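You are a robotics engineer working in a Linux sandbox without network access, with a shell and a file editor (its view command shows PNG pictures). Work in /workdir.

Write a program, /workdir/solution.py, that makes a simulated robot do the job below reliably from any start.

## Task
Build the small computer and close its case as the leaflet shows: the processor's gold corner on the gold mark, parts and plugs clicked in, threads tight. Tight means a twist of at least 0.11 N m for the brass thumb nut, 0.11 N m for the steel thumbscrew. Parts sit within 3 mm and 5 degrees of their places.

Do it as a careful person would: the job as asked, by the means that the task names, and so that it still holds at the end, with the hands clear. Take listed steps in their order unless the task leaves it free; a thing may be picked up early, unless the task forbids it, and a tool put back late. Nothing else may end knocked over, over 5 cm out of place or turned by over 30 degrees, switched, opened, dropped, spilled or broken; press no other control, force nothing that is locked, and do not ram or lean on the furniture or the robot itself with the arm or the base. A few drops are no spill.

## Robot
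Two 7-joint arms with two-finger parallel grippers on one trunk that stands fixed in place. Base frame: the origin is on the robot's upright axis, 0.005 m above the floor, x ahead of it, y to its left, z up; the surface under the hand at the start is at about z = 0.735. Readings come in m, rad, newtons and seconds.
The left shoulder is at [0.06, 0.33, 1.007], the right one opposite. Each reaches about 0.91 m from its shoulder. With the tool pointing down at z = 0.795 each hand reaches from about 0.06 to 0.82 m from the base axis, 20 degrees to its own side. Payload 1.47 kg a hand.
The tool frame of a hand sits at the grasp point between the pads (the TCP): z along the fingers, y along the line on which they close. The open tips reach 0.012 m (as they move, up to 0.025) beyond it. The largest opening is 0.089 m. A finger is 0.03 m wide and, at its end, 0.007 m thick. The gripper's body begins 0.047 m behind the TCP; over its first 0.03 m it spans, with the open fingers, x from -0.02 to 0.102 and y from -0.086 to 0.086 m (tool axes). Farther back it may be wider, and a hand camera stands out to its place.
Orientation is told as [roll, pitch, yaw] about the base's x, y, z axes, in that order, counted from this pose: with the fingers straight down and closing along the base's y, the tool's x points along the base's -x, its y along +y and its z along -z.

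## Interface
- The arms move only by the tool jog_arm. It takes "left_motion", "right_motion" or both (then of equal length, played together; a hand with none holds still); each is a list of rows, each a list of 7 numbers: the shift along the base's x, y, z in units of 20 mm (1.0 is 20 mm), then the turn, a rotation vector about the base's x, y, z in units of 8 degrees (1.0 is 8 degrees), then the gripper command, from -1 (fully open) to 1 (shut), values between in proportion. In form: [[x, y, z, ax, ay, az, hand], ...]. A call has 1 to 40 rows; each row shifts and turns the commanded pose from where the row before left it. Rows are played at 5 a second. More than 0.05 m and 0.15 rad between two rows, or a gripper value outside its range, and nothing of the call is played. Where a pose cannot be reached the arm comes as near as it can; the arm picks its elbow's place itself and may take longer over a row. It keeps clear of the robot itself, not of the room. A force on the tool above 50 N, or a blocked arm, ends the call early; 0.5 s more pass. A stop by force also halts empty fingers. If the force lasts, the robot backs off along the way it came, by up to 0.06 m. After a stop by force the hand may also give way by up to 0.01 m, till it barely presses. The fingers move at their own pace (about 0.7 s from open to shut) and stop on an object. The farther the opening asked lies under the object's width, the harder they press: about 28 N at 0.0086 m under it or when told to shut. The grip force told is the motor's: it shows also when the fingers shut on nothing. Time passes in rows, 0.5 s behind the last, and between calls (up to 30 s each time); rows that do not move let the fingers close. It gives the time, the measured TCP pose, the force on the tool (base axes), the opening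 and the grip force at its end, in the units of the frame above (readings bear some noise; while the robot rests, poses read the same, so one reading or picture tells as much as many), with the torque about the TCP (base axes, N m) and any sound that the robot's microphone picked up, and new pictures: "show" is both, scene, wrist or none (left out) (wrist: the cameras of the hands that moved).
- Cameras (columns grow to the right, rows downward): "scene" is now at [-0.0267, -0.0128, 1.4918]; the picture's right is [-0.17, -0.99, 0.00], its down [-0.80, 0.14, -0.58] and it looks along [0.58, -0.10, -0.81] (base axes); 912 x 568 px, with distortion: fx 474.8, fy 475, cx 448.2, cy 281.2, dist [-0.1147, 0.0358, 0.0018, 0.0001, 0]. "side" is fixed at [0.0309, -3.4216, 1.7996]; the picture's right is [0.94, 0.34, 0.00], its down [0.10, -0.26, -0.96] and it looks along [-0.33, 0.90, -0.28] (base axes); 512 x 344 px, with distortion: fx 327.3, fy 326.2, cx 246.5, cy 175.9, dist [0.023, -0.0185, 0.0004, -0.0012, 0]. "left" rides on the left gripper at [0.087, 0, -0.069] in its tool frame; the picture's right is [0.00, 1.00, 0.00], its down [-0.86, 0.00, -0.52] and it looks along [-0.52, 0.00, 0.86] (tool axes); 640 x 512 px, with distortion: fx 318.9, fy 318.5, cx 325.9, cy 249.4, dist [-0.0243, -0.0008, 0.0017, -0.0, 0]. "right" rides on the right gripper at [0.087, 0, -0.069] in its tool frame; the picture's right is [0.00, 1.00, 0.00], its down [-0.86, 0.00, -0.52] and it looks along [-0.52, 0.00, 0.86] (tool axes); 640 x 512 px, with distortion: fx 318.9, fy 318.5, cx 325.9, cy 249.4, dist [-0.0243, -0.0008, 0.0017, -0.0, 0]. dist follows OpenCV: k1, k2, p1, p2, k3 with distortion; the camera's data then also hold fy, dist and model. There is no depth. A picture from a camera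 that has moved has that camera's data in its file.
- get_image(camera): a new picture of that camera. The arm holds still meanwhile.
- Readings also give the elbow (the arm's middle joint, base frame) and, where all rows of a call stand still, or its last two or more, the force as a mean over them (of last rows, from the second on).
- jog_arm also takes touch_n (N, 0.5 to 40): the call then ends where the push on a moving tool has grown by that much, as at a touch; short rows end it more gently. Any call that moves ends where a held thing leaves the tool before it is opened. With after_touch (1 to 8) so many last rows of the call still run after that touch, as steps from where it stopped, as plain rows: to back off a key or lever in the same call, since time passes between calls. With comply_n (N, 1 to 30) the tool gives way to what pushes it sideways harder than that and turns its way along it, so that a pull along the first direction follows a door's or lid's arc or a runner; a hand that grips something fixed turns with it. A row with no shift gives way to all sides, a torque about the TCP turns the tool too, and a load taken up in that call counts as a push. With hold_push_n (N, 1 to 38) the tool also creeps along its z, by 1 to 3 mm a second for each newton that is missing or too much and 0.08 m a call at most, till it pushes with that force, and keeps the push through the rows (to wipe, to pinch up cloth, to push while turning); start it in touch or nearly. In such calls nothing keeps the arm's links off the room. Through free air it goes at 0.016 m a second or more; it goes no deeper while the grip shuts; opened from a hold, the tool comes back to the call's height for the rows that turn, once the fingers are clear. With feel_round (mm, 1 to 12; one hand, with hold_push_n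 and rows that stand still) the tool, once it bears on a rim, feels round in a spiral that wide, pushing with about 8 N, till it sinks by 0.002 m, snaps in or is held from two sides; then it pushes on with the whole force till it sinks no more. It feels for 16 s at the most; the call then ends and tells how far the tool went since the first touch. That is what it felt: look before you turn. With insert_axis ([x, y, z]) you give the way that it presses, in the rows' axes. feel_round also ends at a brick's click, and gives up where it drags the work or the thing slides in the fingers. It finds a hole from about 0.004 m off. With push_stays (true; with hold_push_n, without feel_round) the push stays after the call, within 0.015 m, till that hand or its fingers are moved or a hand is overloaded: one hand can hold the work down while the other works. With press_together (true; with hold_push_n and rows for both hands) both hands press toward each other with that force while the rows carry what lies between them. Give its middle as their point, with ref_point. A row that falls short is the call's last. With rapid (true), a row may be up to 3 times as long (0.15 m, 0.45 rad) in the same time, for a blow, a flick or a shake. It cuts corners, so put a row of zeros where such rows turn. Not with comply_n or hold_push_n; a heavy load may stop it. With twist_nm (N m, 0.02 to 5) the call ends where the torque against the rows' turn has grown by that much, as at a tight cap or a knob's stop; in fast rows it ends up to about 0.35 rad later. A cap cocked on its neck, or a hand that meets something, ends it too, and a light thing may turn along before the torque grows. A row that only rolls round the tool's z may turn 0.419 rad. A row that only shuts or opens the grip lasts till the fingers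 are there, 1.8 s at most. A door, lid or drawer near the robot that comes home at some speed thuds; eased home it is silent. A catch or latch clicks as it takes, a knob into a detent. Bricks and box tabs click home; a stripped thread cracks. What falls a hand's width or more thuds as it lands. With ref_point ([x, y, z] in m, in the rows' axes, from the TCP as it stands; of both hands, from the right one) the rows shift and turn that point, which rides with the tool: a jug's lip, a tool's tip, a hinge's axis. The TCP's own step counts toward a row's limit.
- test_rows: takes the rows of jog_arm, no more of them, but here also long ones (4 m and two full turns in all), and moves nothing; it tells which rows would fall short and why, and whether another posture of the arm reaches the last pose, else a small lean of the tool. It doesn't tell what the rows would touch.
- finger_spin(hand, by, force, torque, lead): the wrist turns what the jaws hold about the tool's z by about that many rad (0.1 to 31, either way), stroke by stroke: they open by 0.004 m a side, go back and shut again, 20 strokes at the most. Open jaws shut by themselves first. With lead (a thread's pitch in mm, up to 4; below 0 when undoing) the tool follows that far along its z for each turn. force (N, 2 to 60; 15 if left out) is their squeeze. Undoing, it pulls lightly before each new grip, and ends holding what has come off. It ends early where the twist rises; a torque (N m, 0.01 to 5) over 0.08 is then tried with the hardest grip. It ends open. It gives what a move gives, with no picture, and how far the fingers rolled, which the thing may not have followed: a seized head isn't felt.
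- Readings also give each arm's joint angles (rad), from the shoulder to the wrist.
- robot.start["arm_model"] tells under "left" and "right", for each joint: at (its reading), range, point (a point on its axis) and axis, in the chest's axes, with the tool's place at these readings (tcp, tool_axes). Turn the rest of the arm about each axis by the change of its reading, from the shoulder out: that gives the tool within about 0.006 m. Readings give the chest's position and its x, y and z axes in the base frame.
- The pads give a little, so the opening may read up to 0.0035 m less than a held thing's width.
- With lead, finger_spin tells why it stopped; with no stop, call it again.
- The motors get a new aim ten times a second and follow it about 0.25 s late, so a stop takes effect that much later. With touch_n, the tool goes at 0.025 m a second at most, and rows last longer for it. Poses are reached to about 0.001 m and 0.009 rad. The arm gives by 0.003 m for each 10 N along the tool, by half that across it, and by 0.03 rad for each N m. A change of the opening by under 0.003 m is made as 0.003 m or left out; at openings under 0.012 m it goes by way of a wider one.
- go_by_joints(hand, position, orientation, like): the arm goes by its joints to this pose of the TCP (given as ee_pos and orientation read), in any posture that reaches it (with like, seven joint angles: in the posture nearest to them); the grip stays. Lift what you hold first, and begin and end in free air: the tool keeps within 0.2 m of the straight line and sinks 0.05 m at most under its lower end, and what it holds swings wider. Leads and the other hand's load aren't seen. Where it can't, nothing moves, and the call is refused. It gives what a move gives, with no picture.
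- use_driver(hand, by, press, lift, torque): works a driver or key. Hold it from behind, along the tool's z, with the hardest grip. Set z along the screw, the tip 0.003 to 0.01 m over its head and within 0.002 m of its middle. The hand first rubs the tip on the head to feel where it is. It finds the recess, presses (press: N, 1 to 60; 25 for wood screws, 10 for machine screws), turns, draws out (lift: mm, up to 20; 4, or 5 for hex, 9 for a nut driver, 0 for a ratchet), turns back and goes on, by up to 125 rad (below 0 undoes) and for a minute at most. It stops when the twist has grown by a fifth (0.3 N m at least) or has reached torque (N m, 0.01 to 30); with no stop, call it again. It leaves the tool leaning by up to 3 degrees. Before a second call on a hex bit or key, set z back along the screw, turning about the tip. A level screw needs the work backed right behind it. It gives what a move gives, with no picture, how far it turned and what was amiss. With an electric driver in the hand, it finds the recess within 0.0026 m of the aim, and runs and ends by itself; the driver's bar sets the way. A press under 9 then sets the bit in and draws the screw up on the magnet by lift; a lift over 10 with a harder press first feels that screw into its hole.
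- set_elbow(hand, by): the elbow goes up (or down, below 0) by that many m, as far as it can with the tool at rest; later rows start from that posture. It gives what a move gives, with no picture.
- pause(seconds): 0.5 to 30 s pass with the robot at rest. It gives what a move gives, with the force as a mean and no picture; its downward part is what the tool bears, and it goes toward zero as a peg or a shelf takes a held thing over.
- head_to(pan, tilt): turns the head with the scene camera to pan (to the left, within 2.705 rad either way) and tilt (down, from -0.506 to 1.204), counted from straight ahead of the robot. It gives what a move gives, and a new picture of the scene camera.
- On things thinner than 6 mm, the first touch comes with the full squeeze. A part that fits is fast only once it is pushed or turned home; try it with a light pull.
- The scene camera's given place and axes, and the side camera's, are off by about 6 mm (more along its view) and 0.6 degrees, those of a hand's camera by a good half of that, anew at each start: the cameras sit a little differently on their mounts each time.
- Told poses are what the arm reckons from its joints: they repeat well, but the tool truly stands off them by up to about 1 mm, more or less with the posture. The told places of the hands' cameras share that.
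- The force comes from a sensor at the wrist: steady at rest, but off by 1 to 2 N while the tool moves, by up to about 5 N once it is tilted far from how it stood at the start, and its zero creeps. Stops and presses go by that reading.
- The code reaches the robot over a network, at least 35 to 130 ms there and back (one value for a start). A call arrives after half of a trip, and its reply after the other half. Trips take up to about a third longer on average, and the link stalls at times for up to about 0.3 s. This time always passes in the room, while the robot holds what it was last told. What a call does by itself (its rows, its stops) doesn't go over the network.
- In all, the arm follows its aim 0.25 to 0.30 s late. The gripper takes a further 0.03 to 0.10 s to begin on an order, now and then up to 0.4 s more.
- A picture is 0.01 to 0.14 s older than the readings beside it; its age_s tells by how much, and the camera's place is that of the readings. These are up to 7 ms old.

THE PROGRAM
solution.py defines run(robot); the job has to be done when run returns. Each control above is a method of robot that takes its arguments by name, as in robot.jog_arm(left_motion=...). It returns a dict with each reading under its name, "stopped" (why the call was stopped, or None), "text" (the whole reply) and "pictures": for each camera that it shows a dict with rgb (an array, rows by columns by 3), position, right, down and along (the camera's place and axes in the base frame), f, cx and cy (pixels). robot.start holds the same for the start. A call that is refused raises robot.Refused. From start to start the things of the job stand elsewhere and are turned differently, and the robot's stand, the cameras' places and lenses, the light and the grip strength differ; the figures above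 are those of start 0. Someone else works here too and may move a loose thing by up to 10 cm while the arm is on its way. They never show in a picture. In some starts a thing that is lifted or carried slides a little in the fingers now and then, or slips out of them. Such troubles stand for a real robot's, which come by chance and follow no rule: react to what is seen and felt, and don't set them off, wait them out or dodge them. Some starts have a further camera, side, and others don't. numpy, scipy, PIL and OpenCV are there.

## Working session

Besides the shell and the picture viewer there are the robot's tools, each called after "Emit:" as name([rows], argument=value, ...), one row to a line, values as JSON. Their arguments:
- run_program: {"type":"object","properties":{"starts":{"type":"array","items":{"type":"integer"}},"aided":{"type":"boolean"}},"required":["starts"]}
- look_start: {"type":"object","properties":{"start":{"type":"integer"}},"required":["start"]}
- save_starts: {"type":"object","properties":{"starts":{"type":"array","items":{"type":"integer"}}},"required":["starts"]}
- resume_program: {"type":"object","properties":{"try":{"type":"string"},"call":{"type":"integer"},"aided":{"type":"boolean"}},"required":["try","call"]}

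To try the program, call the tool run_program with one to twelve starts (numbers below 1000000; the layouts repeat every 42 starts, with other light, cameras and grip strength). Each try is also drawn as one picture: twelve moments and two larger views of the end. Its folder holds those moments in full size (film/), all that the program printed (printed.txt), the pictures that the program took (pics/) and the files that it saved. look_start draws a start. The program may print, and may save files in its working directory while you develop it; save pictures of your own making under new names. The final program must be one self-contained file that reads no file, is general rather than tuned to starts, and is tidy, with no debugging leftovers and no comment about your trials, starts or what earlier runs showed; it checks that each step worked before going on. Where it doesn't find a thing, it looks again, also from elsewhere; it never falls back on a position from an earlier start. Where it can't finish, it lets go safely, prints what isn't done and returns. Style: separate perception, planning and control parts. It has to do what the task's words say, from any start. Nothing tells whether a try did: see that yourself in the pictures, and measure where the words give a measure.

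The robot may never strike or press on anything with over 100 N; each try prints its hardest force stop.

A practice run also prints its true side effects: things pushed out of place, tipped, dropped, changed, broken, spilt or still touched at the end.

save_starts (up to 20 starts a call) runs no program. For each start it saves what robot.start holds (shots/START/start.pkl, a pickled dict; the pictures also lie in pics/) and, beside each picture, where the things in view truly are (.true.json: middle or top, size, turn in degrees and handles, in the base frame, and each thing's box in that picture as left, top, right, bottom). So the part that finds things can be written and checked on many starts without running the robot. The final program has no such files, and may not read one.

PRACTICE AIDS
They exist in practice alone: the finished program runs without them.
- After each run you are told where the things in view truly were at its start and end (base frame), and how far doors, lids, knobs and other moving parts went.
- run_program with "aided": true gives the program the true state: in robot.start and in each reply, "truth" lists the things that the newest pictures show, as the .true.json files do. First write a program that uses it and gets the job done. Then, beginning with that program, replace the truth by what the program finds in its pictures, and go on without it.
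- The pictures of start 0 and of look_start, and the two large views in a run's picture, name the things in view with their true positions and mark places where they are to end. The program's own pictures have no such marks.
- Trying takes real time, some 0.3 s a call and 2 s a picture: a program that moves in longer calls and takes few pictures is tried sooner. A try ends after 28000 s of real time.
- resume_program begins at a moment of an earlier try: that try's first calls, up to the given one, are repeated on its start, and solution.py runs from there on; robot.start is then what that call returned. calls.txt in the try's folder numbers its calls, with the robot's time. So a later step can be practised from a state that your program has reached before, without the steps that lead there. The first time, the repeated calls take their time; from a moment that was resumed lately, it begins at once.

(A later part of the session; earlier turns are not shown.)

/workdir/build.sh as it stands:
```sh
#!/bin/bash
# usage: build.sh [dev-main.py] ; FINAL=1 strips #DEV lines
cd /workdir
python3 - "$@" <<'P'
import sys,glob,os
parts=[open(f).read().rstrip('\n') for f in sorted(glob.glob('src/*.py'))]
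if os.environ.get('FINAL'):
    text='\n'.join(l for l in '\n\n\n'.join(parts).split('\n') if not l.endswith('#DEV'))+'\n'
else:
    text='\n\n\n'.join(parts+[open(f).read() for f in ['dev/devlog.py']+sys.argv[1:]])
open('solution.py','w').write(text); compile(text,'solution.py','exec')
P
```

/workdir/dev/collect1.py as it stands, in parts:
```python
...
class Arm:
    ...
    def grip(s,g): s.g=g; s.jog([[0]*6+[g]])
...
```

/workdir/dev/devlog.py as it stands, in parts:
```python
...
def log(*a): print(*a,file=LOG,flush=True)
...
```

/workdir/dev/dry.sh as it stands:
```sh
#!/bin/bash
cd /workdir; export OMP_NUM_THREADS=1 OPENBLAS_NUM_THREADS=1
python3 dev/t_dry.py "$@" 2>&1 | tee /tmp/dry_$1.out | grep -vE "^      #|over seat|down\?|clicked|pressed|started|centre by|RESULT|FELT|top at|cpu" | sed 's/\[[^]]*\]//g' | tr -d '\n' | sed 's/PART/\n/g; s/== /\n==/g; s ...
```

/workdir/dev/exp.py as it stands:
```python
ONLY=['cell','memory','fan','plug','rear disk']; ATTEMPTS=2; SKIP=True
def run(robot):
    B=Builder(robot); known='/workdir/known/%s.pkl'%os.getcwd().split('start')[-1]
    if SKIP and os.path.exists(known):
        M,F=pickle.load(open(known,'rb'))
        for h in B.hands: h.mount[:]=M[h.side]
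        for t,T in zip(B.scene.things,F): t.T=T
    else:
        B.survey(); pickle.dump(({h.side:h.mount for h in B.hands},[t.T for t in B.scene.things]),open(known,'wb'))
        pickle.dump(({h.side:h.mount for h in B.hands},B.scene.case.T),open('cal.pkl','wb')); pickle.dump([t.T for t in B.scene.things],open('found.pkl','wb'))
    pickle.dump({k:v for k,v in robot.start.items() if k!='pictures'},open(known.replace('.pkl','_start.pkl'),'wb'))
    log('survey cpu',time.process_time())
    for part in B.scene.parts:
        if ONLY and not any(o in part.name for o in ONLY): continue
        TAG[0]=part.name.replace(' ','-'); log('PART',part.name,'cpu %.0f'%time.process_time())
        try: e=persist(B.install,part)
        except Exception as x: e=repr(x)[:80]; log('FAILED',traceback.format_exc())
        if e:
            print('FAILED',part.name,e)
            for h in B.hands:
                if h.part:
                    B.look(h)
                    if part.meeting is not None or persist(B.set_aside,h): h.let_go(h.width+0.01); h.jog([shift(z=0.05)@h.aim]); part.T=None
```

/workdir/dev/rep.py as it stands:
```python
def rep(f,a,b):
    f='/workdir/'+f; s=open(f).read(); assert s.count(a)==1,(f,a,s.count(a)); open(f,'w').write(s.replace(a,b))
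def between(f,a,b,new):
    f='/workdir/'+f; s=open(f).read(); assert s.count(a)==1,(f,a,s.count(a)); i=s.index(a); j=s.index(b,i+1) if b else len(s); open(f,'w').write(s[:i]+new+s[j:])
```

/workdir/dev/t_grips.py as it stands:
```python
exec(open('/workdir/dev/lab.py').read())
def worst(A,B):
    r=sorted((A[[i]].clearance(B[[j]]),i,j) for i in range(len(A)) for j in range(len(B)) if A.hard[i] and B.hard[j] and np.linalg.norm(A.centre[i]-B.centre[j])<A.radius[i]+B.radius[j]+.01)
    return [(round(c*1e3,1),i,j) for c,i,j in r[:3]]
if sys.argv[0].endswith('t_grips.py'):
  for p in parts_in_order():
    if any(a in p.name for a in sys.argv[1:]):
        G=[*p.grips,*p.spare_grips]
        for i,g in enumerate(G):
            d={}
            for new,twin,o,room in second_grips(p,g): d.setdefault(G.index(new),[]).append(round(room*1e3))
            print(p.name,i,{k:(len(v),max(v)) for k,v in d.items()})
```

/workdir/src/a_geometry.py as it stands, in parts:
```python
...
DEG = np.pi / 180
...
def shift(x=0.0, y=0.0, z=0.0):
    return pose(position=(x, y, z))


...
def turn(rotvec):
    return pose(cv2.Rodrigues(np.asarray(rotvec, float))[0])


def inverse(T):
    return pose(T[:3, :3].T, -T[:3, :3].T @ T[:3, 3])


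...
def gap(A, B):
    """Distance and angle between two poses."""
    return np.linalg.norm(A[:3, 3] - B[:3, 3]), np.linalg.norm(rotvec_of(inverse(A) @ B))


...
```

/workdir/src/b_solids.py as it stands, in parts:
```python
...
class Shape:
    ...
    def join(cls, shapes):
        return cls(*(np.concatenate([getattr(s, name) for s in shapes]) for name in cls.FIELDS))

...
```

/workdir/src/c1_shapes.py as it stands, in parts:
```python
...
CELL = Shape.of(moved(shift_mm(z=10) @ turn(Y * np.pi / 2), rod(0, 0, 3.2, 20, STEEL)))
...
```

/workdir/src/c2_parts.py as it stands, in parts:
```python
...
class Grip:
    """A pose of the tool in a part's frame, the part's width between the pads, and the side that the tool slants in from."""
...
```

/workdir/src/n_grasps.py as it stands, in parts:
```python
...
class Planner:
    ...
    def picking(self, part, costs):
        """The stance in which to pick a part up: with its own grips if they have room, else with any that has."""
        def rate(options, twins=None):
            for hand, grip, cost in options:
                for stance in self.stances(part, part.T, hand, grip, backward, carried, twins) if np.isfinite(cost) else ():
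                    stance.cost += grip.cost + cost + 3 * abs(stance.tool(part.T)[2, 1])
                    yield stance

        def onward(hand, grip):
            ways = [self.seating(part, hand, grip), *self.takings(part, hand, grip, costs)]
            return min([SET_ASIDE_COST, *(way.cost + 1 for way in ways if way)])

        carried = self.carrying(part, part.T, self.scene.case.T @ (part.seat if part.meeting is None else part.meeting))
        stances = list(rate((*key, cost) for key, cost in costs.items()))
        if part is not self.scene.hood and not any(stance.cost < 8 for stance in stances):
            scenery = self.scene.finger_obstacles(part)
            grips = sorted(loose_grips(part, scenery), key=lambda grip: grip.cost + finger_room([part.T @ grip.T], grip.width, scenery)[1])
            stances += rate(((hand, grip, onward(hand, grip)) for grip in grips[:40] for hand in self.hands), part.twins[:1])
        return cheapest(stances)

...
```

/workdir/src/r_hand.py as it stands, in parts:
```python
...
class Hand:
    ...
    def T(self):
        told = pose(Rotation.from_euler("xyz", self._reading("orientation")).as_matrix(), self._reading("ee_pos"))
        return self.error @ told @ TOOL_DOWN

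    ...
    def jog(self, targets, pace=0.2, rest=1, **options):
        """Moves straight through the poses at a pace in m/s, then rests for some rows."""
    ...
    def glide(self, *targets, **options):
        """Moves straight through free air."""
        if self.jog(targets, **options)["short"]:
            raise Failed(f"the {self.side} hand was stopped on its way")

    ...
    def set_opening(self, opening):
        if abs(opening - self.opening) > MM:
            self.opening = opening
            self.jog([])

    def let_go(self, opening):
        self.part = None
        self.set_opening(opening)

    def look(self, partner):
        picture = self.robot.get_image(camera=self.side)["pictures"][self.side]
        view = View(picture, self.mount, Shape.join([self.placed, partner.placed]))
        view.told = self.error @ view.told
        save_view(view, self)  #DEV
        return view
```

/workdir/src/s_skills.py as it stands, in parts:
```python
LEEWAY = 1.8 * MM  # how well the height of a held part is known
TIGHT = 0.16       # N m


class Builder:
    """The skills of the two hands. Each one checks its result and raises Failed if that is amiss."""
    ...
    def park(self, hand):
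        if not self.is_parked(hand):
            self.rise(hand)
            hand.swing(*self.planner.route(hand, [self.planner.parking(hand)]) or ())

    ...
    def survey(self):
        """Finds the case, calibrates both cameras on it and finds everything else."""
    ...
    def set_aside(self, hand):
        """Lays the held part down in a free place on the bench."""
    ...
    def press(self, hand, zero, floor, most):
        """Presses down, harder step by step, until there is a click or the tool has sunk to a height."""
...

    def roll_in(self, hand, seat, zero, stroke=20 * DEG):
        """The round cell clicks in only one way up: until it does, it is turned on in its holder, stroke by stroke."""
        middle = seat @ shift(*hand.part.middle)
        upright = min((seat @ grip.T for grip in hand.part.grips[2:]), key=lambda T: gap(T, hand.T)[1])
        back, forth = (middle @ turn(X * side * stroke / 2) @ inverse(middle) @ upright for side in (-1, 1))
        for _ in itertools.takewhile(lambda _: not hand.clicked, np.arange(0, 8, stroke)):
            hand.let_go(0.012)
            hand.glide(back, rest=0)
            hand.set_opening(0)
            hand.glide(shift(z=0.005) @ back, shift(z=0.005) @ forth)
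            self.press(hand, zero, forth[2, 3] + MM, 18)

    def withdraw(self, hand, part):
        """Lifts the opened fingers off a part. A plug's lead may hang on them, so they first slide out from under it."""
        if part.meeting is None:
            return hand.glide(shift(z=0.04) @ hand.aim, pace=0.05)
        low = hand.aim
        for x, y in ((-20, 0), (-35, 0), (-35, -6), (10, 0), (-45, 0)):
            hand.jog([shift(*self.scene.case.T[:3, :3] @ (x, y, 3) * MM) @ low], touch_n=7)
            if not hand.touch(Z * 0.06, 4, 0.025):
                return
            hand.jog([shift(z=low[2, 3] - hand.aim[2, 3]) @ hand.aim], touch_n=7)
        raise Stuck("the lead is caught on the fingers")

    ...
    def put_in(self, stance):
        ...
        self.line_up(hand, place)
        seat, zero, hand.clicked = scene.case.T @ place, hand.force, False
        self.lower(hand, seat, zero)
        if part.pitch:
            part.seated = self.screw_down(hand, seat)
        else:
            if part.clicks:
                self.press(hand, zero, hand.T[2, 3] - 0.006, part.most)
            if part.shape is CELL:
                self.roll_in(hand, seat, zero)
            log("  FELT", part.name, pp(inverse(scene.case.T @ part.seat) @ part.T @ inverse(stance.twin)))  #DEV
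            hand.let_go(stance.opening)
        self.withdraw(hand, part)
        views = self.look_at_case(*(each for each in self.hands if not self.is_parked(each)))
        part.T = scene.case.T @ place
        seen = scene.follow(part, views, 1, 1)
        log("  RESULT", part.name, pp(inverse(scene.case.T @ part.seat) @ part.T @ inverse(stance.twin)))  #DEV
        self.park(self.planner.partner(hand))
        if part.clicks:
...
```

```bash
cd /workdir && cat src/c0_gripper.py src/c1_shapes.py; cat dev/map.py dev/t_room.py
```

```text
BLACK, DARK, GREY, STEEL, WHITE = (22, 22, 22), (48, 48, 50), (135, 138, 148), (150, 150, 145), (215, 212, 200)
BOARD_GREEN, CARD_GREEN, RED, BLUE = (25, 70, 38), (30, 100, 50), (175, 35, 32), (35, 65, 150)
BRASS, ORANGE, BENCH_BLUE, ZINC = (175, 130, 45), (180, 100, 40), (125, 170, 205), (105, 108, 105)

NICKEL = (150, 142, 125)
WIDEST = 0.0888
CAMERA_ON_TOOL = facing((-0.517, 0, 0.856), Y, (0.087, 0, -0.069))


def strut(a, b, thickness, width):
    """A link of the gripper between two points (y, z) in mm."""
    a, b = np.array(a), np.array(b)
    link = box(width, np.linalg.norm(b - a) + 0.8 * thickness, thickness, DARK, sharp=False)
    return moved(shift_mm(0, *(a + b) / 2) @ turn(X * np.arctan2(*(b - a)[::-1])), link)


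def tip_reach(opening):
    """How far the finger tips stand beyond the TCP: they swing on links 55 mm long."""
    return np.sqrt(0.055 ** 2 - (opening / 2 - 0.009) ** 2) - 0.0299


@functools.lru_cache(200)
def gripper_shape(opening):
    """The hand in its tool frame; the two pads come first."""
    h, t = opening / 2 / MM, tip_reach(opening) / MM
    pivot, knuckle, elbow = (h + 9.5, t - 45), (h + 26, t - 60), (48 + h - h * h / 170, -42 - 0.2 * h - h * h / 125)
    finger = (box(31, (h, h + 6.8), (t - 39, t), DARK, sharp=False)
              + box(17, (h + 6, h + 13), (t - 42, t - 6), DARK, sharp=False)
              + strut(pivot, knuckle, 14, 17) + strut(knuckle, elbow, 12, 14) + strut(pivot, (20, -76), 13, 27))
    body = (box((-24, 31), 102, (-75, -48), WHITE, sharp=False) + box(78, 106, (-150, -75), WHITE, sharp=False)
            + rod(0, 0, (-250, -150), 90, WHITE, sharp=False))
    camera = box(29, 30, 29, DARK, sharp=False) + box((-70, 0), 14, 14, DARK, sharp=False)
    fingers = [solid for pair in zip(finger, moved(turn(Z * np.pi), finger)) for solid in pair]
    return Shape.of(fingers, body, moved(shift_mm(94, 0, -82) @ turn(Y * -31 * DEG), camera))
def spot(x, y, z, diameter, colour=BLACK):
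    """A hole or print on a level face."""
    return rod(x, y, (z, z + 0.05), diameter, colour, hard=False)


def case_shape():
    """The open case with its board: x toward the rear wall, y to the left, z up from the bench."""
    frame = (box(235, (-171.4, 172.4), (0, 5), DARK, sharp=False) + box((115, 116.5), (-169, 170), (5, 122), GREY)
             + box((-113, -111), (-168.3, 169.5), (5, 28), GREY) + box((-111, 115), (167.5, 169.5), (5, 28), GREY)
             + box((-111, 115), (-168.3, -166.3), (5, 28), GREY) + box((-10, 115), (-162.8, -82.2), (5, 45.3), STEEL)
             + well(span(98.3, 26), span(28, 61), (46, 74), 1.8, BLACK))
    for x, y in SCREW_PLACES:
        frame += box((96, 115), span(y, 16), (111, 122), GREY) + spot(x, y, 122, 4.6)
    for x, y in BAY_PLACES:
        frame += well(span(x, 8.6), span(y, 71.6), (5, 48), 1.7, ZINC)
    for x in (53.3, -21.2):
        frame += box(span(x, 12), (-81.5, -68.5), (5, 25.4), BLACK, sharp=False)
    for y in (146.5, 106.5):
        frame += box((106, 115), span(y, 15), (16, 24), GREY)
    board = box((-102, 110), (-61, 164.8), (14.4, 16), BOARD_GREEN) + box(span(-3, 48), span(54, 48), (16, 21.7), WHITE)
    for k, side in itertools.product(range(4), (-1, 1)):
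        board += moved(shift_mm(-3, 54) @ turn(Z * k * np.pi / 2), box((20.6, 23.8), span(side * 16.5, 7), (21.7, 24.9), WHITE))
    for x, y in STUD_PLACES:
        board += rod(x, y, (16, 28), 9, STEEL) + rod(x, y, (28, 40.6), 4, STEEL)
    for x in np.linspace(-28, 26, 7):
        board += rod(x, 94, (16, 23.4), 6.1, STEEL)
    for y in (2, -22):
        board += box(span(-3, 138.4), span(y, 6.5), (16, 22), BLACK)
        board += box(span(-70, 8), span(y, 6.4), (22, 33.3), WHITE) + box(span(64, 8), span(y, 6.4), (22, 33.3), WHITE)
    for y, top in (((50, 68), 42.5), ((28, 44), 33.4), ((6, 22), 44.3), ((-32, -2), 29.3)):
        board += box((86, 115), y, (16, top), STEEL)
    board += (well(span(-60, 32.8), span(130, 32.8), (16, 20.3), 1.9, BLACK) + box(span(-60, 22), span(130, 22), (16, 17), STEEL)
              + well(span(-85.8, 3.8), span(77, 20.8), (16, 23.7), 1.6, BLACK)
              + well(span(22, 50.8), span(-49, 9.8), (16, 23.4), 1.7, WHITE) + well(span(-60, 14.6), span(-50, 5.4), (16, 23), 1.5, RED)
              + well(span(60, 36.4), span(151, 3), (16, 24.3), 2.2, WHITE) + well(span(60, 22.4), span(111, 3), (16, 24.3), 2.2, WHITE))
    return Shape.of(frame, board)


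def tray_shape():
    """The tray, from the middle of the processor's stand; its block has holes for nuts and screws."""
    return Shape.of(box(44, (-277, 33), (0, 4), GREY), box(30, (-272, -97), (4, TRAY_TOP), GREY), box(29, 29, (4, 16), GREY),
                    well(span(0, 4), span(-57, 21), (4, 13.5), 2.8, GREY),
                    *(spot(0, y, TRAY_TOP, 9) for y in NUT_HOLES), *(spot(0, y, TRAY_TOP, 4.2) for y in SCREW_HOLES))


def card_rack_shape():
    solids = box(152, (-92, 86), (0, 4), GREY)
    for y in (63, 25):
        solids += box(100, span(y, 8), (4, 9), GREY, sharp=False)
    for y in (-14, -60):
        solids += box((-54, 48), span(y, 8), (4, 13), GREY, sharp=False) + box((-54, -45), span(y, 8), (4, 25), GREY, sharp=False)
    return Shape.of(solids)


def card_shape(colour, port_colour, tab):
    return Shape.of(box((-51.5, 50.6), 1.6, (8.5, 64.3), colour), box(span(-2, tab), 1.6, (0, 8.5), BRASS, sharp=False),
                    box((50.6, 51.6), (-16, 2), (8, 76), STEEL), box((32.6, 50.6), (-13.8, -0.8), (16, 56), port_colour),
                    box(span(-13.5, 16.2), (-2.3, -0.8), span(38, 16), BLACK))


def fan_shape():
    """The case fan, upright, with the struts of its hub toward +x."""
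    face = spot(0, 0, 12.5, 56.6, (40, 65, 100)) + rod(0, 0, (12.5, 12.6), 25.2, WHITE, hard=False)
    for x, y in itertools.product((-25, 25), repeat=2):
        face += spot(x, y, 12.5, 4.1, DARK)
    struts = box(57, 3.4, (12.5, 12.6), WHITE, hard=False) + box(3.4, 57, (12.5, 12.6), WHITE, hard=False)
    return Shape.of(box(25, 60, (0, 60), WHITE), moved(shift_mm(z=30) @ turn(Y * np.pi / 2), face + struts),
                    moved(shift_mm(z=30) @ turn(Y * -np.pi / 2), face))


def hood_shape():
    vents = [spot(x, y, 118.3, 5.3) for x in np.linspace(-64, 44, 13) for y in np.linspace(88, 142, 7)]
    handle = (70, 68, 62)
    return Shape.of(box(236, 346, (0, 118.3), DARK), box(span(-10, 17.4), 109, (140, 151.5), handle),
                    *(box(span(-10, 17.4), span(y, 11), (118.3, 140), handle) for y in (-49, 49)), *vents)


STUD_PLACES, SCREW_PLACES = ((41, 54), (-47, 54)), ((104, 80), (104, -79))
BAY_PLACES = ((-32.2, -123), (-62.2, -123), (-92.2, -123))
TRAY_TOP, NUT_HOLES, SCREW_HOLES = 17, (-117, -162), (-207, -252)

CASE, TRAY, CARD_RACK, HOOD, FAN = case_shape(), tray_shape(), card_rack_shape(), hood_shape(), fan_shape()
CASE_BULK = Shape.of(box(235, 345, (0, 50), GREY), box((83, 117), 340, (0, 122), GREY), box((-40, 83), (-165, -50), (0, 85), GREY))
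BENCH = Shape.of(box((0, 710), (-1247, 0), (-30, 0), BENCH_BLUE))
WALLS = Shape.of(box(4000, (22, 500), (-700, 1500), WHITE), box((720, 1200), 4000, (-700, 1500), WHITE))
TRUNK = Shape.of(box((-100, 200), 940, (700, 745), DARK), box((-160, 0), 150, (700, 1560), DARK))
LEAFLET = Shape.of(moved(turn(Y * 30 * DEG), box((0, 2), 420, (0, 297), WHITE)))
FLOOR = Shape.of(box(9000, 9000, (-20, 0), (150, 140, 115), sharp=False))
DISK_RACK = Shape.of(box(116, 90, (0, 4), GREY), *(well(span(x, 8), span(0, 71.2), (4, 29.4), 2.7, GREY) for x in (-40, 0, 40)))
PROCESSOR = Shape.of(box(40, 40, (0, 1.9), CARD_GREEN), box(37, 37, (1.9, 4.8), (185, 182, 185)))
COOLER = Shape.of(box(58, 57, (3, 25.5), ZINC), box(58, 58, (25.5, 39.8), BLACK), box(36, 36, (0, 3), ORANGE, sharp=False),
                  box(106, 16, (1.5, 3.2), STEEL), spot(44, 0, 3.2, 5), spot(-44, 0, 3.2, 5), spot(0, 0, 39.8, 22, DARK))
HEAT_SINK = Shape.of(box(32, 32, (0, 4), ORANGE), *(box(32, span(y, 1.4), (4, 19.7), ORANGE) for y in np.linspace(-15.3, 15.3, 8)))
NUT = Shape.of(rod(0, 0, (0, 38.6), 8, BRASS), rod(0, 0, (38.6, 48.8), 18, BRASS))
SCREW = Shape.of(rod(0, 0, (0, 8.3), 3.5, NICKEL), rod(0, 0, (8.3, 12), 10.5, NICKEL), rod(0, 0, (12, 22), 18, NICKEL))
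CELL = Shape.of(moved(shift_mm(z=10) @ turn(Y * np.pi / 2), rod(0, 0, 3.2, 20, STEEL)))
MEMORY = Shape.of(box(133, 1.4, (0, 31.5), BOARD_GREEN), box(124, 6.8, (8, 34), BLUE))
SOUND_CARD, NETWORK_CARD = card_shape((140, 35, 35), BLACK, 21), card_shape(CARD_GREEN, STEEL, 35)
DISK = Shape.of(box(7, 70, (0, 100), DARK), box(7.1, 60, (27, 95.5), (175, 172, 165), hard=False))
POWER_PLUG = Shape.of(box(50, 9.2, (0, 7.2), BLACK), box(52, 10.6, (7.2, 29.3), DARK), rod(0, 0, (29.3, 37), 6.8, DARK))
DATA_PLUG = Shape.of(box(14, 4.9, (0, 7.2), BLACK), box(15.7, 7.6, (7.2, 29.3), RED), rod(0, 0, (29.3, 34.5), 6, RED))
# map.py starts... : top-down maps of known layouts (x up, y left)
exec(open('/workdir/dev/lab.py').read())
ims=[]
for i in sys.argv[1:]:
    S=Scene(parts_in_order())
    for t,T in zip(S.things,pickle.load(open(f'known/{i}.pkl','rb'))[1]): t.T=T
    W=S.scenery()[1:]; im=np.full((360,660,3),255,np.uint8); C=W.corners().reshape(-1,8,3)
    for k in np.argsort(C[...,2].max(1)):
        h=cv2.convexHull((np.c_[.64-C[k,:,1],.92-C[k,:,0]]*500*8).astype(np.int32)); cv2.fillConvexPoly(im,h,W.colour[k][::-1].tolist(),cv2.LINE_AA,3)
    for p in S.parts[-2:]:
        if p.T is not None: cv2.circle(im,(int((.64-p.T[1,3])*500),int((.92-p.T[0,3])*500)),10,(255,0,255))
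    cv2.putText(im,i,(3,15),0,.6,(0,0,255)); ims.append(im)
mont(ims,2,1)
# t_room.py run name : why a part has no stance
exec(open('/workdir/dev/t_grips.py').read()); exec(open('/workdir/dev/fake.py').read())
run=sys.argv[1]; R=Fake(int(run.split('start')[1])); B=Builder(R); S=B.scene; F=pickle.load(open(f'/workdir/runs/{run}/found.pkl','rb'))
for t,T in zip(S.things,F): t.T=T
for p in S.parts:
    if any(a in p.name for a in sys.argv[2:]):
        names=['floor']+[t.name for t in S.things if t is not p and t.T is not None for _ in range(len(t.shape))]; sc=S.scenery(p)
        print(p.name,pp(inverse(S.case.T)@p.T),'tilt',np.degrees(np.arccos(p.T[2,2])).round(1),'low',((p.placed.corners()[:,2].min()-S.level)*1e3).round(1))
        costs=B.planner.costs_to_seat(p); G=(*p.grips,*p.spare_grips); print([round(c,1) for c in costs.values()])
        for gi,g in list(enumerate(G))[::2]:
          for tw_ in p.twins:
            T=p.T@tw_@g.T
            if T[2,2]<-.3:
                w=worst(gripper_shape(g.width+.005).at(T),sc)
                print(' ',gi,'z',T[2,2].round(2),[(c,i,names[j]) for c,i,j in w[:2]])
    p.T=S.case.T@p.seat
```

```bash
cd /workdir && cat src/k_kinematics.py; grep -n "^def \|^class \|    def " src/a_geometry.py src/b_solids.py src/d_vision.py src/e_detect.py | sed 's/src\///'
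```

```text
# ======================================================================================
# Planning: postures, paths, grasps and viewpoints
# ======================================================================================

TIGHTEST_FOLD = 2.85  # of the elbow: beyond it the wrist meets the arm's own foot
JOINT_STIFFNESS = np.array((1200, 1200, 800, 800, 800, 640, 640))
TOOL_GIVE = np.diag((0.17 * MM, 0.17 * MM, 0.3 * MM, 0.028, 0.028, 0.028))


class Kinematics:
    """Closed-form kinematics of one arm, built from the model that the robot tells."""

    def __init__(self, model, chest):
        self.at = np.array(model["at"])
        self.low, self.high = np.array(model["range"]).T
        self.high[3] = TIGHTEST_FOLD
        self.points = apply(chest, model["point"])
        self.axes = unit(np.array(model["axis"]) @ chest[:3, :3].T)
        tool_axes = Rotation.from_matrix(np.array(model["tool_axes"]).T).as_matrix()
        self.tool = chest @ pose(tool_axes, model["tcp"])
        shoulder, upper, elbow, wrist, flange = self.points[[0, 2, 3, 4, 6]]
        hinge, ahead, across = self.axes[3], self.axes[4] * np.sign(self.axes[4] @ (wrist - elbow)), self.axes[5]
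        balls = [(2, elbow, 0.06), (4, wrist, 0.055), (1, shoulder - 0.07 * self.axes[1], 0.065),
                 (2, (shoulder + upper) / 2, 0.065), (3, elbow + 0.095 * hinge, 0.06),
                 (3, wrist - 0.27 * ahead + 0.07 * hinge, 0.055), (4, wrist + 0.035 * across, 0.055),
                 (4, wrist - 0.085 * ahead + 0.035 * across, 0.05), (5, wrist - 0.02 * across, 0.055),
                 (5, flange - self.axes[6] * ((flange - wrist) @ self.axes[6]), 0.055), (5, flange, 0.05)]
        balls += [(3, wrist - back * ahead, 0.055) for back in (0.12, 0.18, 0.25)]
        self.ball_links, self.ball_places, self.ball_radii = (np.array(column) for column in zip(*balls))
        self.shoulder = shoulder

    def forward(self, joints):
        """Tool poses and the places of the balls that stand for the arm, for an array of postures."""
        angles = np.atleast_2d(joints) - self.at
        T, places = np.eye(4), np.zeros((len(angles), len(self.ball_links), 3))
        for link, (axis, point, angle) in enumerate(zip(self.axes, self.points, angles.T)):
            step = np.tile(np.eye(4), (len(angles), 1, 1))
            step[:, :3, :3] = axis_rotations(axis, angle)
            step[:, :3, 3] = point - step[:, :3, :3] @ point
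            T = T @ step
            places[:, self.ball_links == link] = apply(T, self.ball_places[self.ball_links == link])
        return T @ self.tool, places

    def give(self, joints):
        """How far the tool is shifted and turned by each newton that pushes on it."""
        T, *nudged = self.forward(joints + 1e-4 * np.eye(8, 7, -1))[0]
        J = np.array([step_between(T, other) for other in nudged]).T / 1e-4
        return (J / JOINT_STIFFNESS @ J.T + TOOL_GIVE)[:, :3]

    @staticmethod
    def _two_turns(first, second, v, w, branch):
        """Angles a, b with rot(first, a) rot(second, b) v = w for square axes (NaN if none)."""
        along_first, along_second = w @ first, v @ second
        with np.errstate(invalid="ignore"):
            across = branch * np.sqrt(np.sum(v * v, -1) - along_first ** 2 - along_second ** 2 + 1e-9)
        middle = np.outer(along_first, first) + np.outer(along_second, second) \
            + np.outer(across, np.cross(first, second))
        return angle_about(first, middle, w), angle_about(second, v, middle)

    def postures(self, T, count=150):
        """All postures within the joints' ranges that reach T, sampled along the last joint."""
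        S, E, W, F = self.points[[0, 3, 4, 6]]
        a = self.axes
        t7 = np.tile(np.linspace(self.low[6], self.high[6], count) - self.at[6], 4)
        wrist_branch, shoulder_branch = np.repeat([[1, 1, -1, -1], [1, -1, 1, -1]], count, axis=1)
        G = T @ inverse(self.tool)
        R6 = G[:3, :3] @ axis_rotations(a[6], -t7)
        reach = S - apply(G, F) - R6 @ (W - F)
        upper, fore = np.linalg.norm(S - E), np.linalg.norm(W - E)
        bend = angle_about(a[3], S - E, W - E)
        with np.errstate(invalid="ignore"):
            t4 = np.sign(bend) * np.arccos((upper ** 2 + fore ** 2 - np.sum(reach ** 2, 1)) / (2 * upper * fore)) - bend
        t5, t6 = self._two_turns(a[4], a[5], np.einsum("nji,nj->ni", R6, reach),
                                 axis_rotations(a[3], -t4) @ (S - E) + E - W, wrist_branch)
        R3 = R6 @ axis_rotations(a[5], -t6) @ axis_rotations(a[4], -t5) @ axis_rotations(a[3], -t4)
        t1, t2 = self._two_turns(a[0], a[1], np.tile(a[2], (len(t7), 1)), R3 @ a[2], shoulder_branch)
        t3 = angle_about(a[2], a[1], axis_rotations(a[1], -t2) @ axis_rotations(a[0], -t1) @ R3 @ a[1])
        middle = (self.low + self.high) / 2
        joints = middle + wrap(np.stack([t1, t2, t3, t4, t5, t6, t7], 1) + self.at - middle)
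        return joints[self.margin(joints) > 0]

    def margin(self, joints):
        """How far each posture is from the nearest end of a joint's range."""
        return np.minimum(joints - self.low, self.high - joints).min(-1)

    def swivel(self, places):
        """How far the elbow is swung from straight up, about the line from shoulder to wrist."""
        elbow, line = places[:, 0] - self.shoulder, unit(places[:, 1] - self.shoulder)
        side = unit(np.cross(Z, line))
        return np.arctan2(np.sum(elbow * side, 1), np.sum(elbow * np.cross(line, side), 1))
a_geometry.py:22:def unit(v):
a_geometry.py:26:def wrap(angle):
a_geometry.py:30:def pose(rotation=None, position=(0, 0, 0)):
a_geometry.py:38:def shift(x=0.0, y=0.0, z=0.0):
a_geometry.py:42:def shift_mm(x=0.0, y=0.0, z=0.0):
a_geometry.py:46:def turn(rotvec):
a_geometry.py:50:def inverse(T):
a_geometry.py:54:def rigid(T):
a_geometry.py:59:def apply(T, points):
a_geometry.py:64:def rotvec_of(T):
a_geometry.py:68:def step_between(A, B):
a_geometry.py:73:def stepped(T, step):
a_geometry.py:77:def yaw_of(T):
a_geometry.py:81:def flat_pose(x, y, z, yaw):
a_geometry.py:85:def halfway(A, B):
a_geometry.py:89:def gap(A, B):
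a_geometry.py:94:def axis_rotations(axis, angles):
a_geometry.py:101:def angle_about(axis, a, b):
a_geometry.py:106:def facing(along, toward, position=(0, 0, 0)):
a_geometry.py:113:def bearing(azimuth, tilt=90):
b_solids.py:2:class Solid:
b_solids.py:12:def span(middle, size):
b_solids.py:16:def box(x, y, z, colour, **flags):
b_solids.py:22:def rod(x, y, z, diameter, colour, **flags):
b_solids.py:26:def well(x, y, z, wall, colour, **flags):
b_solids.py:33:def moved(T, solids):
b_solids.py:37:class Shape:
b_solids.py:42:    def __init__(self, T, half, colour, is_round, sharp, hard):
b_solids.py:47:    def of(cls, *groups):
b_solids.py:51:    def join(cls, shapes):
b_solids.py:54:    def __len__(self):
b_solids.py:57:    def __getitem__(self, which):
b_solids.py:60:    def at(self, T):
b_solids.py:63:    def corners(self):
b_solids.py:66:    def bounds(self):
b_solids.py:71:    def distance(self, points):
b_solids.py:76:    def cast(self, origin, rays):
b_solids.py:107:    def outline(self, eye, spacing):
b_solids.py:130:    def clearance(self, other, enough=0.03):
b_solids.py:140:        def extent(R, half, is_round):
d_vision.py:8:class View:
d_vision.py:11:    def __init__(self, picture, mount, blinds):
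d_vision.py:20:    def imagined(cls, T):
d_vision.py:26:    def T(self):
d_vision.py:30:    def eye(self):
d_vision.py:33:    def correct(self, change):
d_vision.py:36:    def project(self, points):
d_vision.py:45:    def shows(self, pixels, border=3):
d_vision.py:48:    def sample(self, pixels):
d_vision.py:55:class Edges:
d_vision.py:59:    def __init__(self, view, shape, scenery, spacing):
d_vision.py:84:    def jacobian(self, T):
d_vision.py:89:    def response(self, reach):
d_vision.py:105:def twisted(T, twist):
d_vision.py:109:def twist_between(A, B):
d_vision.py:114:def freedom(T, shifts, turns, frame=None):
d_vision.py:123:def peaks(response):
d_vision.py:133:class Fit:
d_vision.py:142:    def merit(self):
d_vision.py:146:def search_edges(edges, T, free, tries):
d_vision.py:172:def settle_edges(edges, T, free, offset, reach):
d_vision.py:188:def fit_shape(shape, guess, free, views, scenery, spacing=4.0, tries=1):
d_vision.py:190:    def edges_at(offset):
e_detect.py:1:def likeness(rgb, colour):
e_detect.py:9:def kinship(rgb, shape):
e_detect.py:14:def colour_agreement(placed, views, scenery):
e_detect.py:29:def clearest_views(views, placed, scenery, count=4):
e_detect.py:34:    def worth(view):
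e_detect.py:43:def colour_spots(shape, radius, grid, views, hiding, count):
e_detect.py:65:def edge_field(rgb, shape, blur):
e_detect.py:75:def sweep(shape, guess, reach, leeway, views, scenery):
e_detect.py:109:def fan_likeness(T, view, scenery):
```

```bash
cd /workdir && cat > src/t_job.py <<'E'
ATTEMPTS = 6


def persist(skill, *arguments):
    """Tries a skill until it works; if it never does, the last failure stands."""
    for attempts_left in reversed(range(ATTEMPTS)):
        try:
            return skill(*arguments)
        except Failed:
            log("FAILED", traceback.format_exc(0).strip())  #DEV
            if not attempts_left:
                raise


def run(robot):
    builder = Builder(robot)
    try:
        try:
            persist(builder.survey)
            for part in builder.scene.parts:
                persist(builder.install, part)
        except Failed as failure:
            print(f"Gave up, as {failure}.")
        persist(builder.stand_clear)
    except (Failed, Stuck) as failure:
        print(f"The hands stay where they are, as {failure}.")
    missing = [part.name for part in builder.scene.parts if not part.seated]
    print(f"Not done: {', '.join(missing)}." if missing else "The computer is built and its case is closed.")
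E
python3 - <<'E'
exec(open('/workdir/dev/rep.py').read())
open('/workdir/src/s_skills.py','a').write('''
    def stand_clear(self):
        """Lays down whatever is still held and takes both hands away."""
        for hand in self.hands:
            if hand.part:
                self.set_aside(hand)
        for hand in self.hands:
            self.park(hand)
''')
between('src/s_skills.py','    def roll_in(','    def withdraw','''    def roll(self, hand, seat, angle):
        """Turns the cell by an angle in its holder."""
        middle = seat @ shift(*hand.part.middle)
        upright = min((seat @ grip.T for grip in hand.part.grips[2:]), key=lambda T: gap(T, hand.T)[1])
        back, forth = (middle @ turn(X * side * angle / 2) @ inverse(middle) @ upright for side in (-1, 1))
        hand.set_opening(0.012)
        hand.glide(back, rest=0)
        hand.set_opening(0)
        hand.glide(shift(z=0.004) @ back, shift(z=0.004) @ forth)
        hand.grip = Grip(inverse(seat) @ forth, hand.grip.width)

''')
rep('src/s_skills.py','''            if part.shape is CELL:
                self.roll_in(hand, seat, zero)
''','''            for angle in itertools.takewhile(lambda _: part.shape is CELL and not hand.clicked, CELL_ROLLS):
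                self.roll(hand, seat, angle)
                self.press(hand, zero, hand.T[2, 3] - 0.006, part.most)
''')
rep('src/s_skills.py','''TIGHT = 0.16       # N m
''','''TIGHT = 0.16       # N m
CELL_ROLLS = [20 * DEG] * 22  # the round cell clicks in only one way up
''')
E
grep -n "cell" -A28 runs/015_start1/log.txt | grep -E "seat|down|press|FELT|RESULT|snap|wigg" | head -20 | cut -c1-200; grep -n "PART clock" -A60 runs/015_start6/log.txt | grep -E "seat|down|press|FELT|RESULT|snap|wigg" | head -12| cut -c1-200
```

```text
12-  seat cost 0.03 open 21.1 [444.8 -17.1 793.6 180.    0.  -99.6]
25-  over seat [-1.41 -0.2  15.82 -0.04 -0.34  0.16]
28-  down? [-0.29 -0.22  7.52 -0.04 -0.34  0.16]
30-  wiggled 0.6 [-0.68 -0.22  6.03 -0.04  0.29 -0.24]
33-  down? [-0.63 -0.2   5.83  0.13  0.41 -0.24]
35-    pressed 7 [ 0.3 -0.9  5.7] sank 0.8 over floor 1.2 False
37-    pressed 12 [ 0.6 -1.1  8.5] sank 1.7 over floor -0.5 False
40-    pressed 7 [ 0.3 -1.   5.3] sank 0.0 over floor 5.0 False
41-      #29 t=54.8 L jog  p [445.  -17.5 792.7] err [ 3.2 -2.   5.5] F [ 2.3 -2.1  6.1] w 3.3  {'heard': 'snap'}
42-    pressed 12 [ 2.1 -2.   5.8] sank 3.5 over floor 1.5 True
44:  FELT clock cell [-0.6 -0.3 -0.2 -0.3  0.5 -0.2]
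49:  RESULT clock cell [-0.1  0.3 -0.5  0.  -0.  -0. ]
66-  seat cost 0.09 open 24.7 [ 514.  -105.1  801.3 -180.    -0.1   -9.6]
76-  over seat [ 1.16  1.33 25.24  0.74 -0.31 -0.73]
13-  seat cost 0.03 open 21.1 [ 442.9   53.   790.3 -180.    -0.1 -101.3]
22-  over seat [ 0.97 -1.47 14.16 -0.77 -0.18 -0.37]
25-  down? [ 0.3  -1.3   5.15 -0.26 -0.18  0.15]
27-    pressed 7 [-0.2 -0.9  5.9] sank 1.1 over floor 0.2 False
29-    pressed 12 [2.  1.5 8.2] sank 1.4 over floor -1.2 False
32-    pressed 7 [ 0.9 -1.1  6.8] sank 0.0 over floor 5.0 False
34-    pressed 12 [ 1.1  1.1 10.5] sank 0.8 over floor 4.2 False
35-      #24 t=39.7 R jog  p [442.6  51.9 789.9] err [3.  5.7 8.9] F [ 3.   3.  10.7] w 3.2  {'heard': 'snap'}
36-    pressed 17 [ 3.1  3.  10.5] sank 3.3 over floor 0.9 True
38-  FELT clock cell [ 0.  -1.4 -1.5  0.5  0.1  0. ]
43-  RESULT clock cell [-0.  -0.7 -0.7  0.  -0.1 -0.1]
56-  seat cost 0.10 open 24.7 [ 509.8  -37.2  798.  -180.    -0.1  -11.3]
```

```bash
cd /workdir && python3 - <<'E'
exec(open('/workdir/dev/rep.py').read())
rep('src/n_grasps.py','if part is not self.scene.hood and not any(','if not carried and not any(')
between('dev/exp.py',"    log('survey cpu'",None,'''    log('survey cpu',time.process_time()); N=int(os.getcwd().split('start')[-1])
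    for part in B.scene.parts:
        if ONLY and not any(o in part.name for o in ONLY): continue
        TAG[0]=part.name.replace(' ','-'); log('PART',part.name,'cpu %.0f'%time.process_time()); before(B,part,N)
        try: persist(B.install,part)
        except Stuck as x: print('STUCK',part.name); [B.look(h) for h in B.hands]; return
        except Exception as x:
            print('FAILED',part.name,repr(x)[:80]); log('GAVE UP',traceback.format_exc())
            for h in B.hands:
                if h.part:
                    B.look(h)
                    if part.meeting is not None: return
                    try: persist(B.set_aside,h)
                    except Failed: h.let_go(h.width+0.01); h.jog([shift(z=0.05)@h.aim]); part.T=None
    persist(B.stand_clear); log('END cpu',time.process_time())
def before(B,part,N):
    global CELL_ROLLS
    B.__dict__.pop('press',None)
    if part.shape is CELL and N%3==0:
        CELL_ROLLS=[-20*DEG]*2+[5*DEG]*12+[20*DEG]*20; n=[0]; roll=B.roll; press=B.press
        def r(*a): n[0]+=1; log('  ROLL',n[0]); roll(*a)
        B.roll=r; B.press=lambda h,z,f,m:press(h,z,f,m if n[0]>1 else 7)
''')
rep('dev/exp.py',"ONLY=['cell','memory','fan','plug','rear disk']","ONLY=['cell','plug']")
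rep('dev/fake.py',"    B.survey()\n","    def pr(h,*a): h.clicked=True\n    B.press=pr\n    B.survey()\n")
E
./build.sh dev/exp.py && dev/dry.sh 0 cell plug
```

```text
==start 0views 18
 clock cell pick right 1 cost 0.05 width 3.2 open 21.1 seat cost 0.04 open 21.1 
 data plug pick right 6 cost 6.97 width 15.7 open 19.9 hand over 0 cost 4.18 + 0.00 seat cost 0.64 open 17.1 
 power plug pick right 6 cost 7.49 width 29.3 open 42.0 hand over 0 cost 4.98 + 0.00 seat cost 1.40 open 16.8 
```

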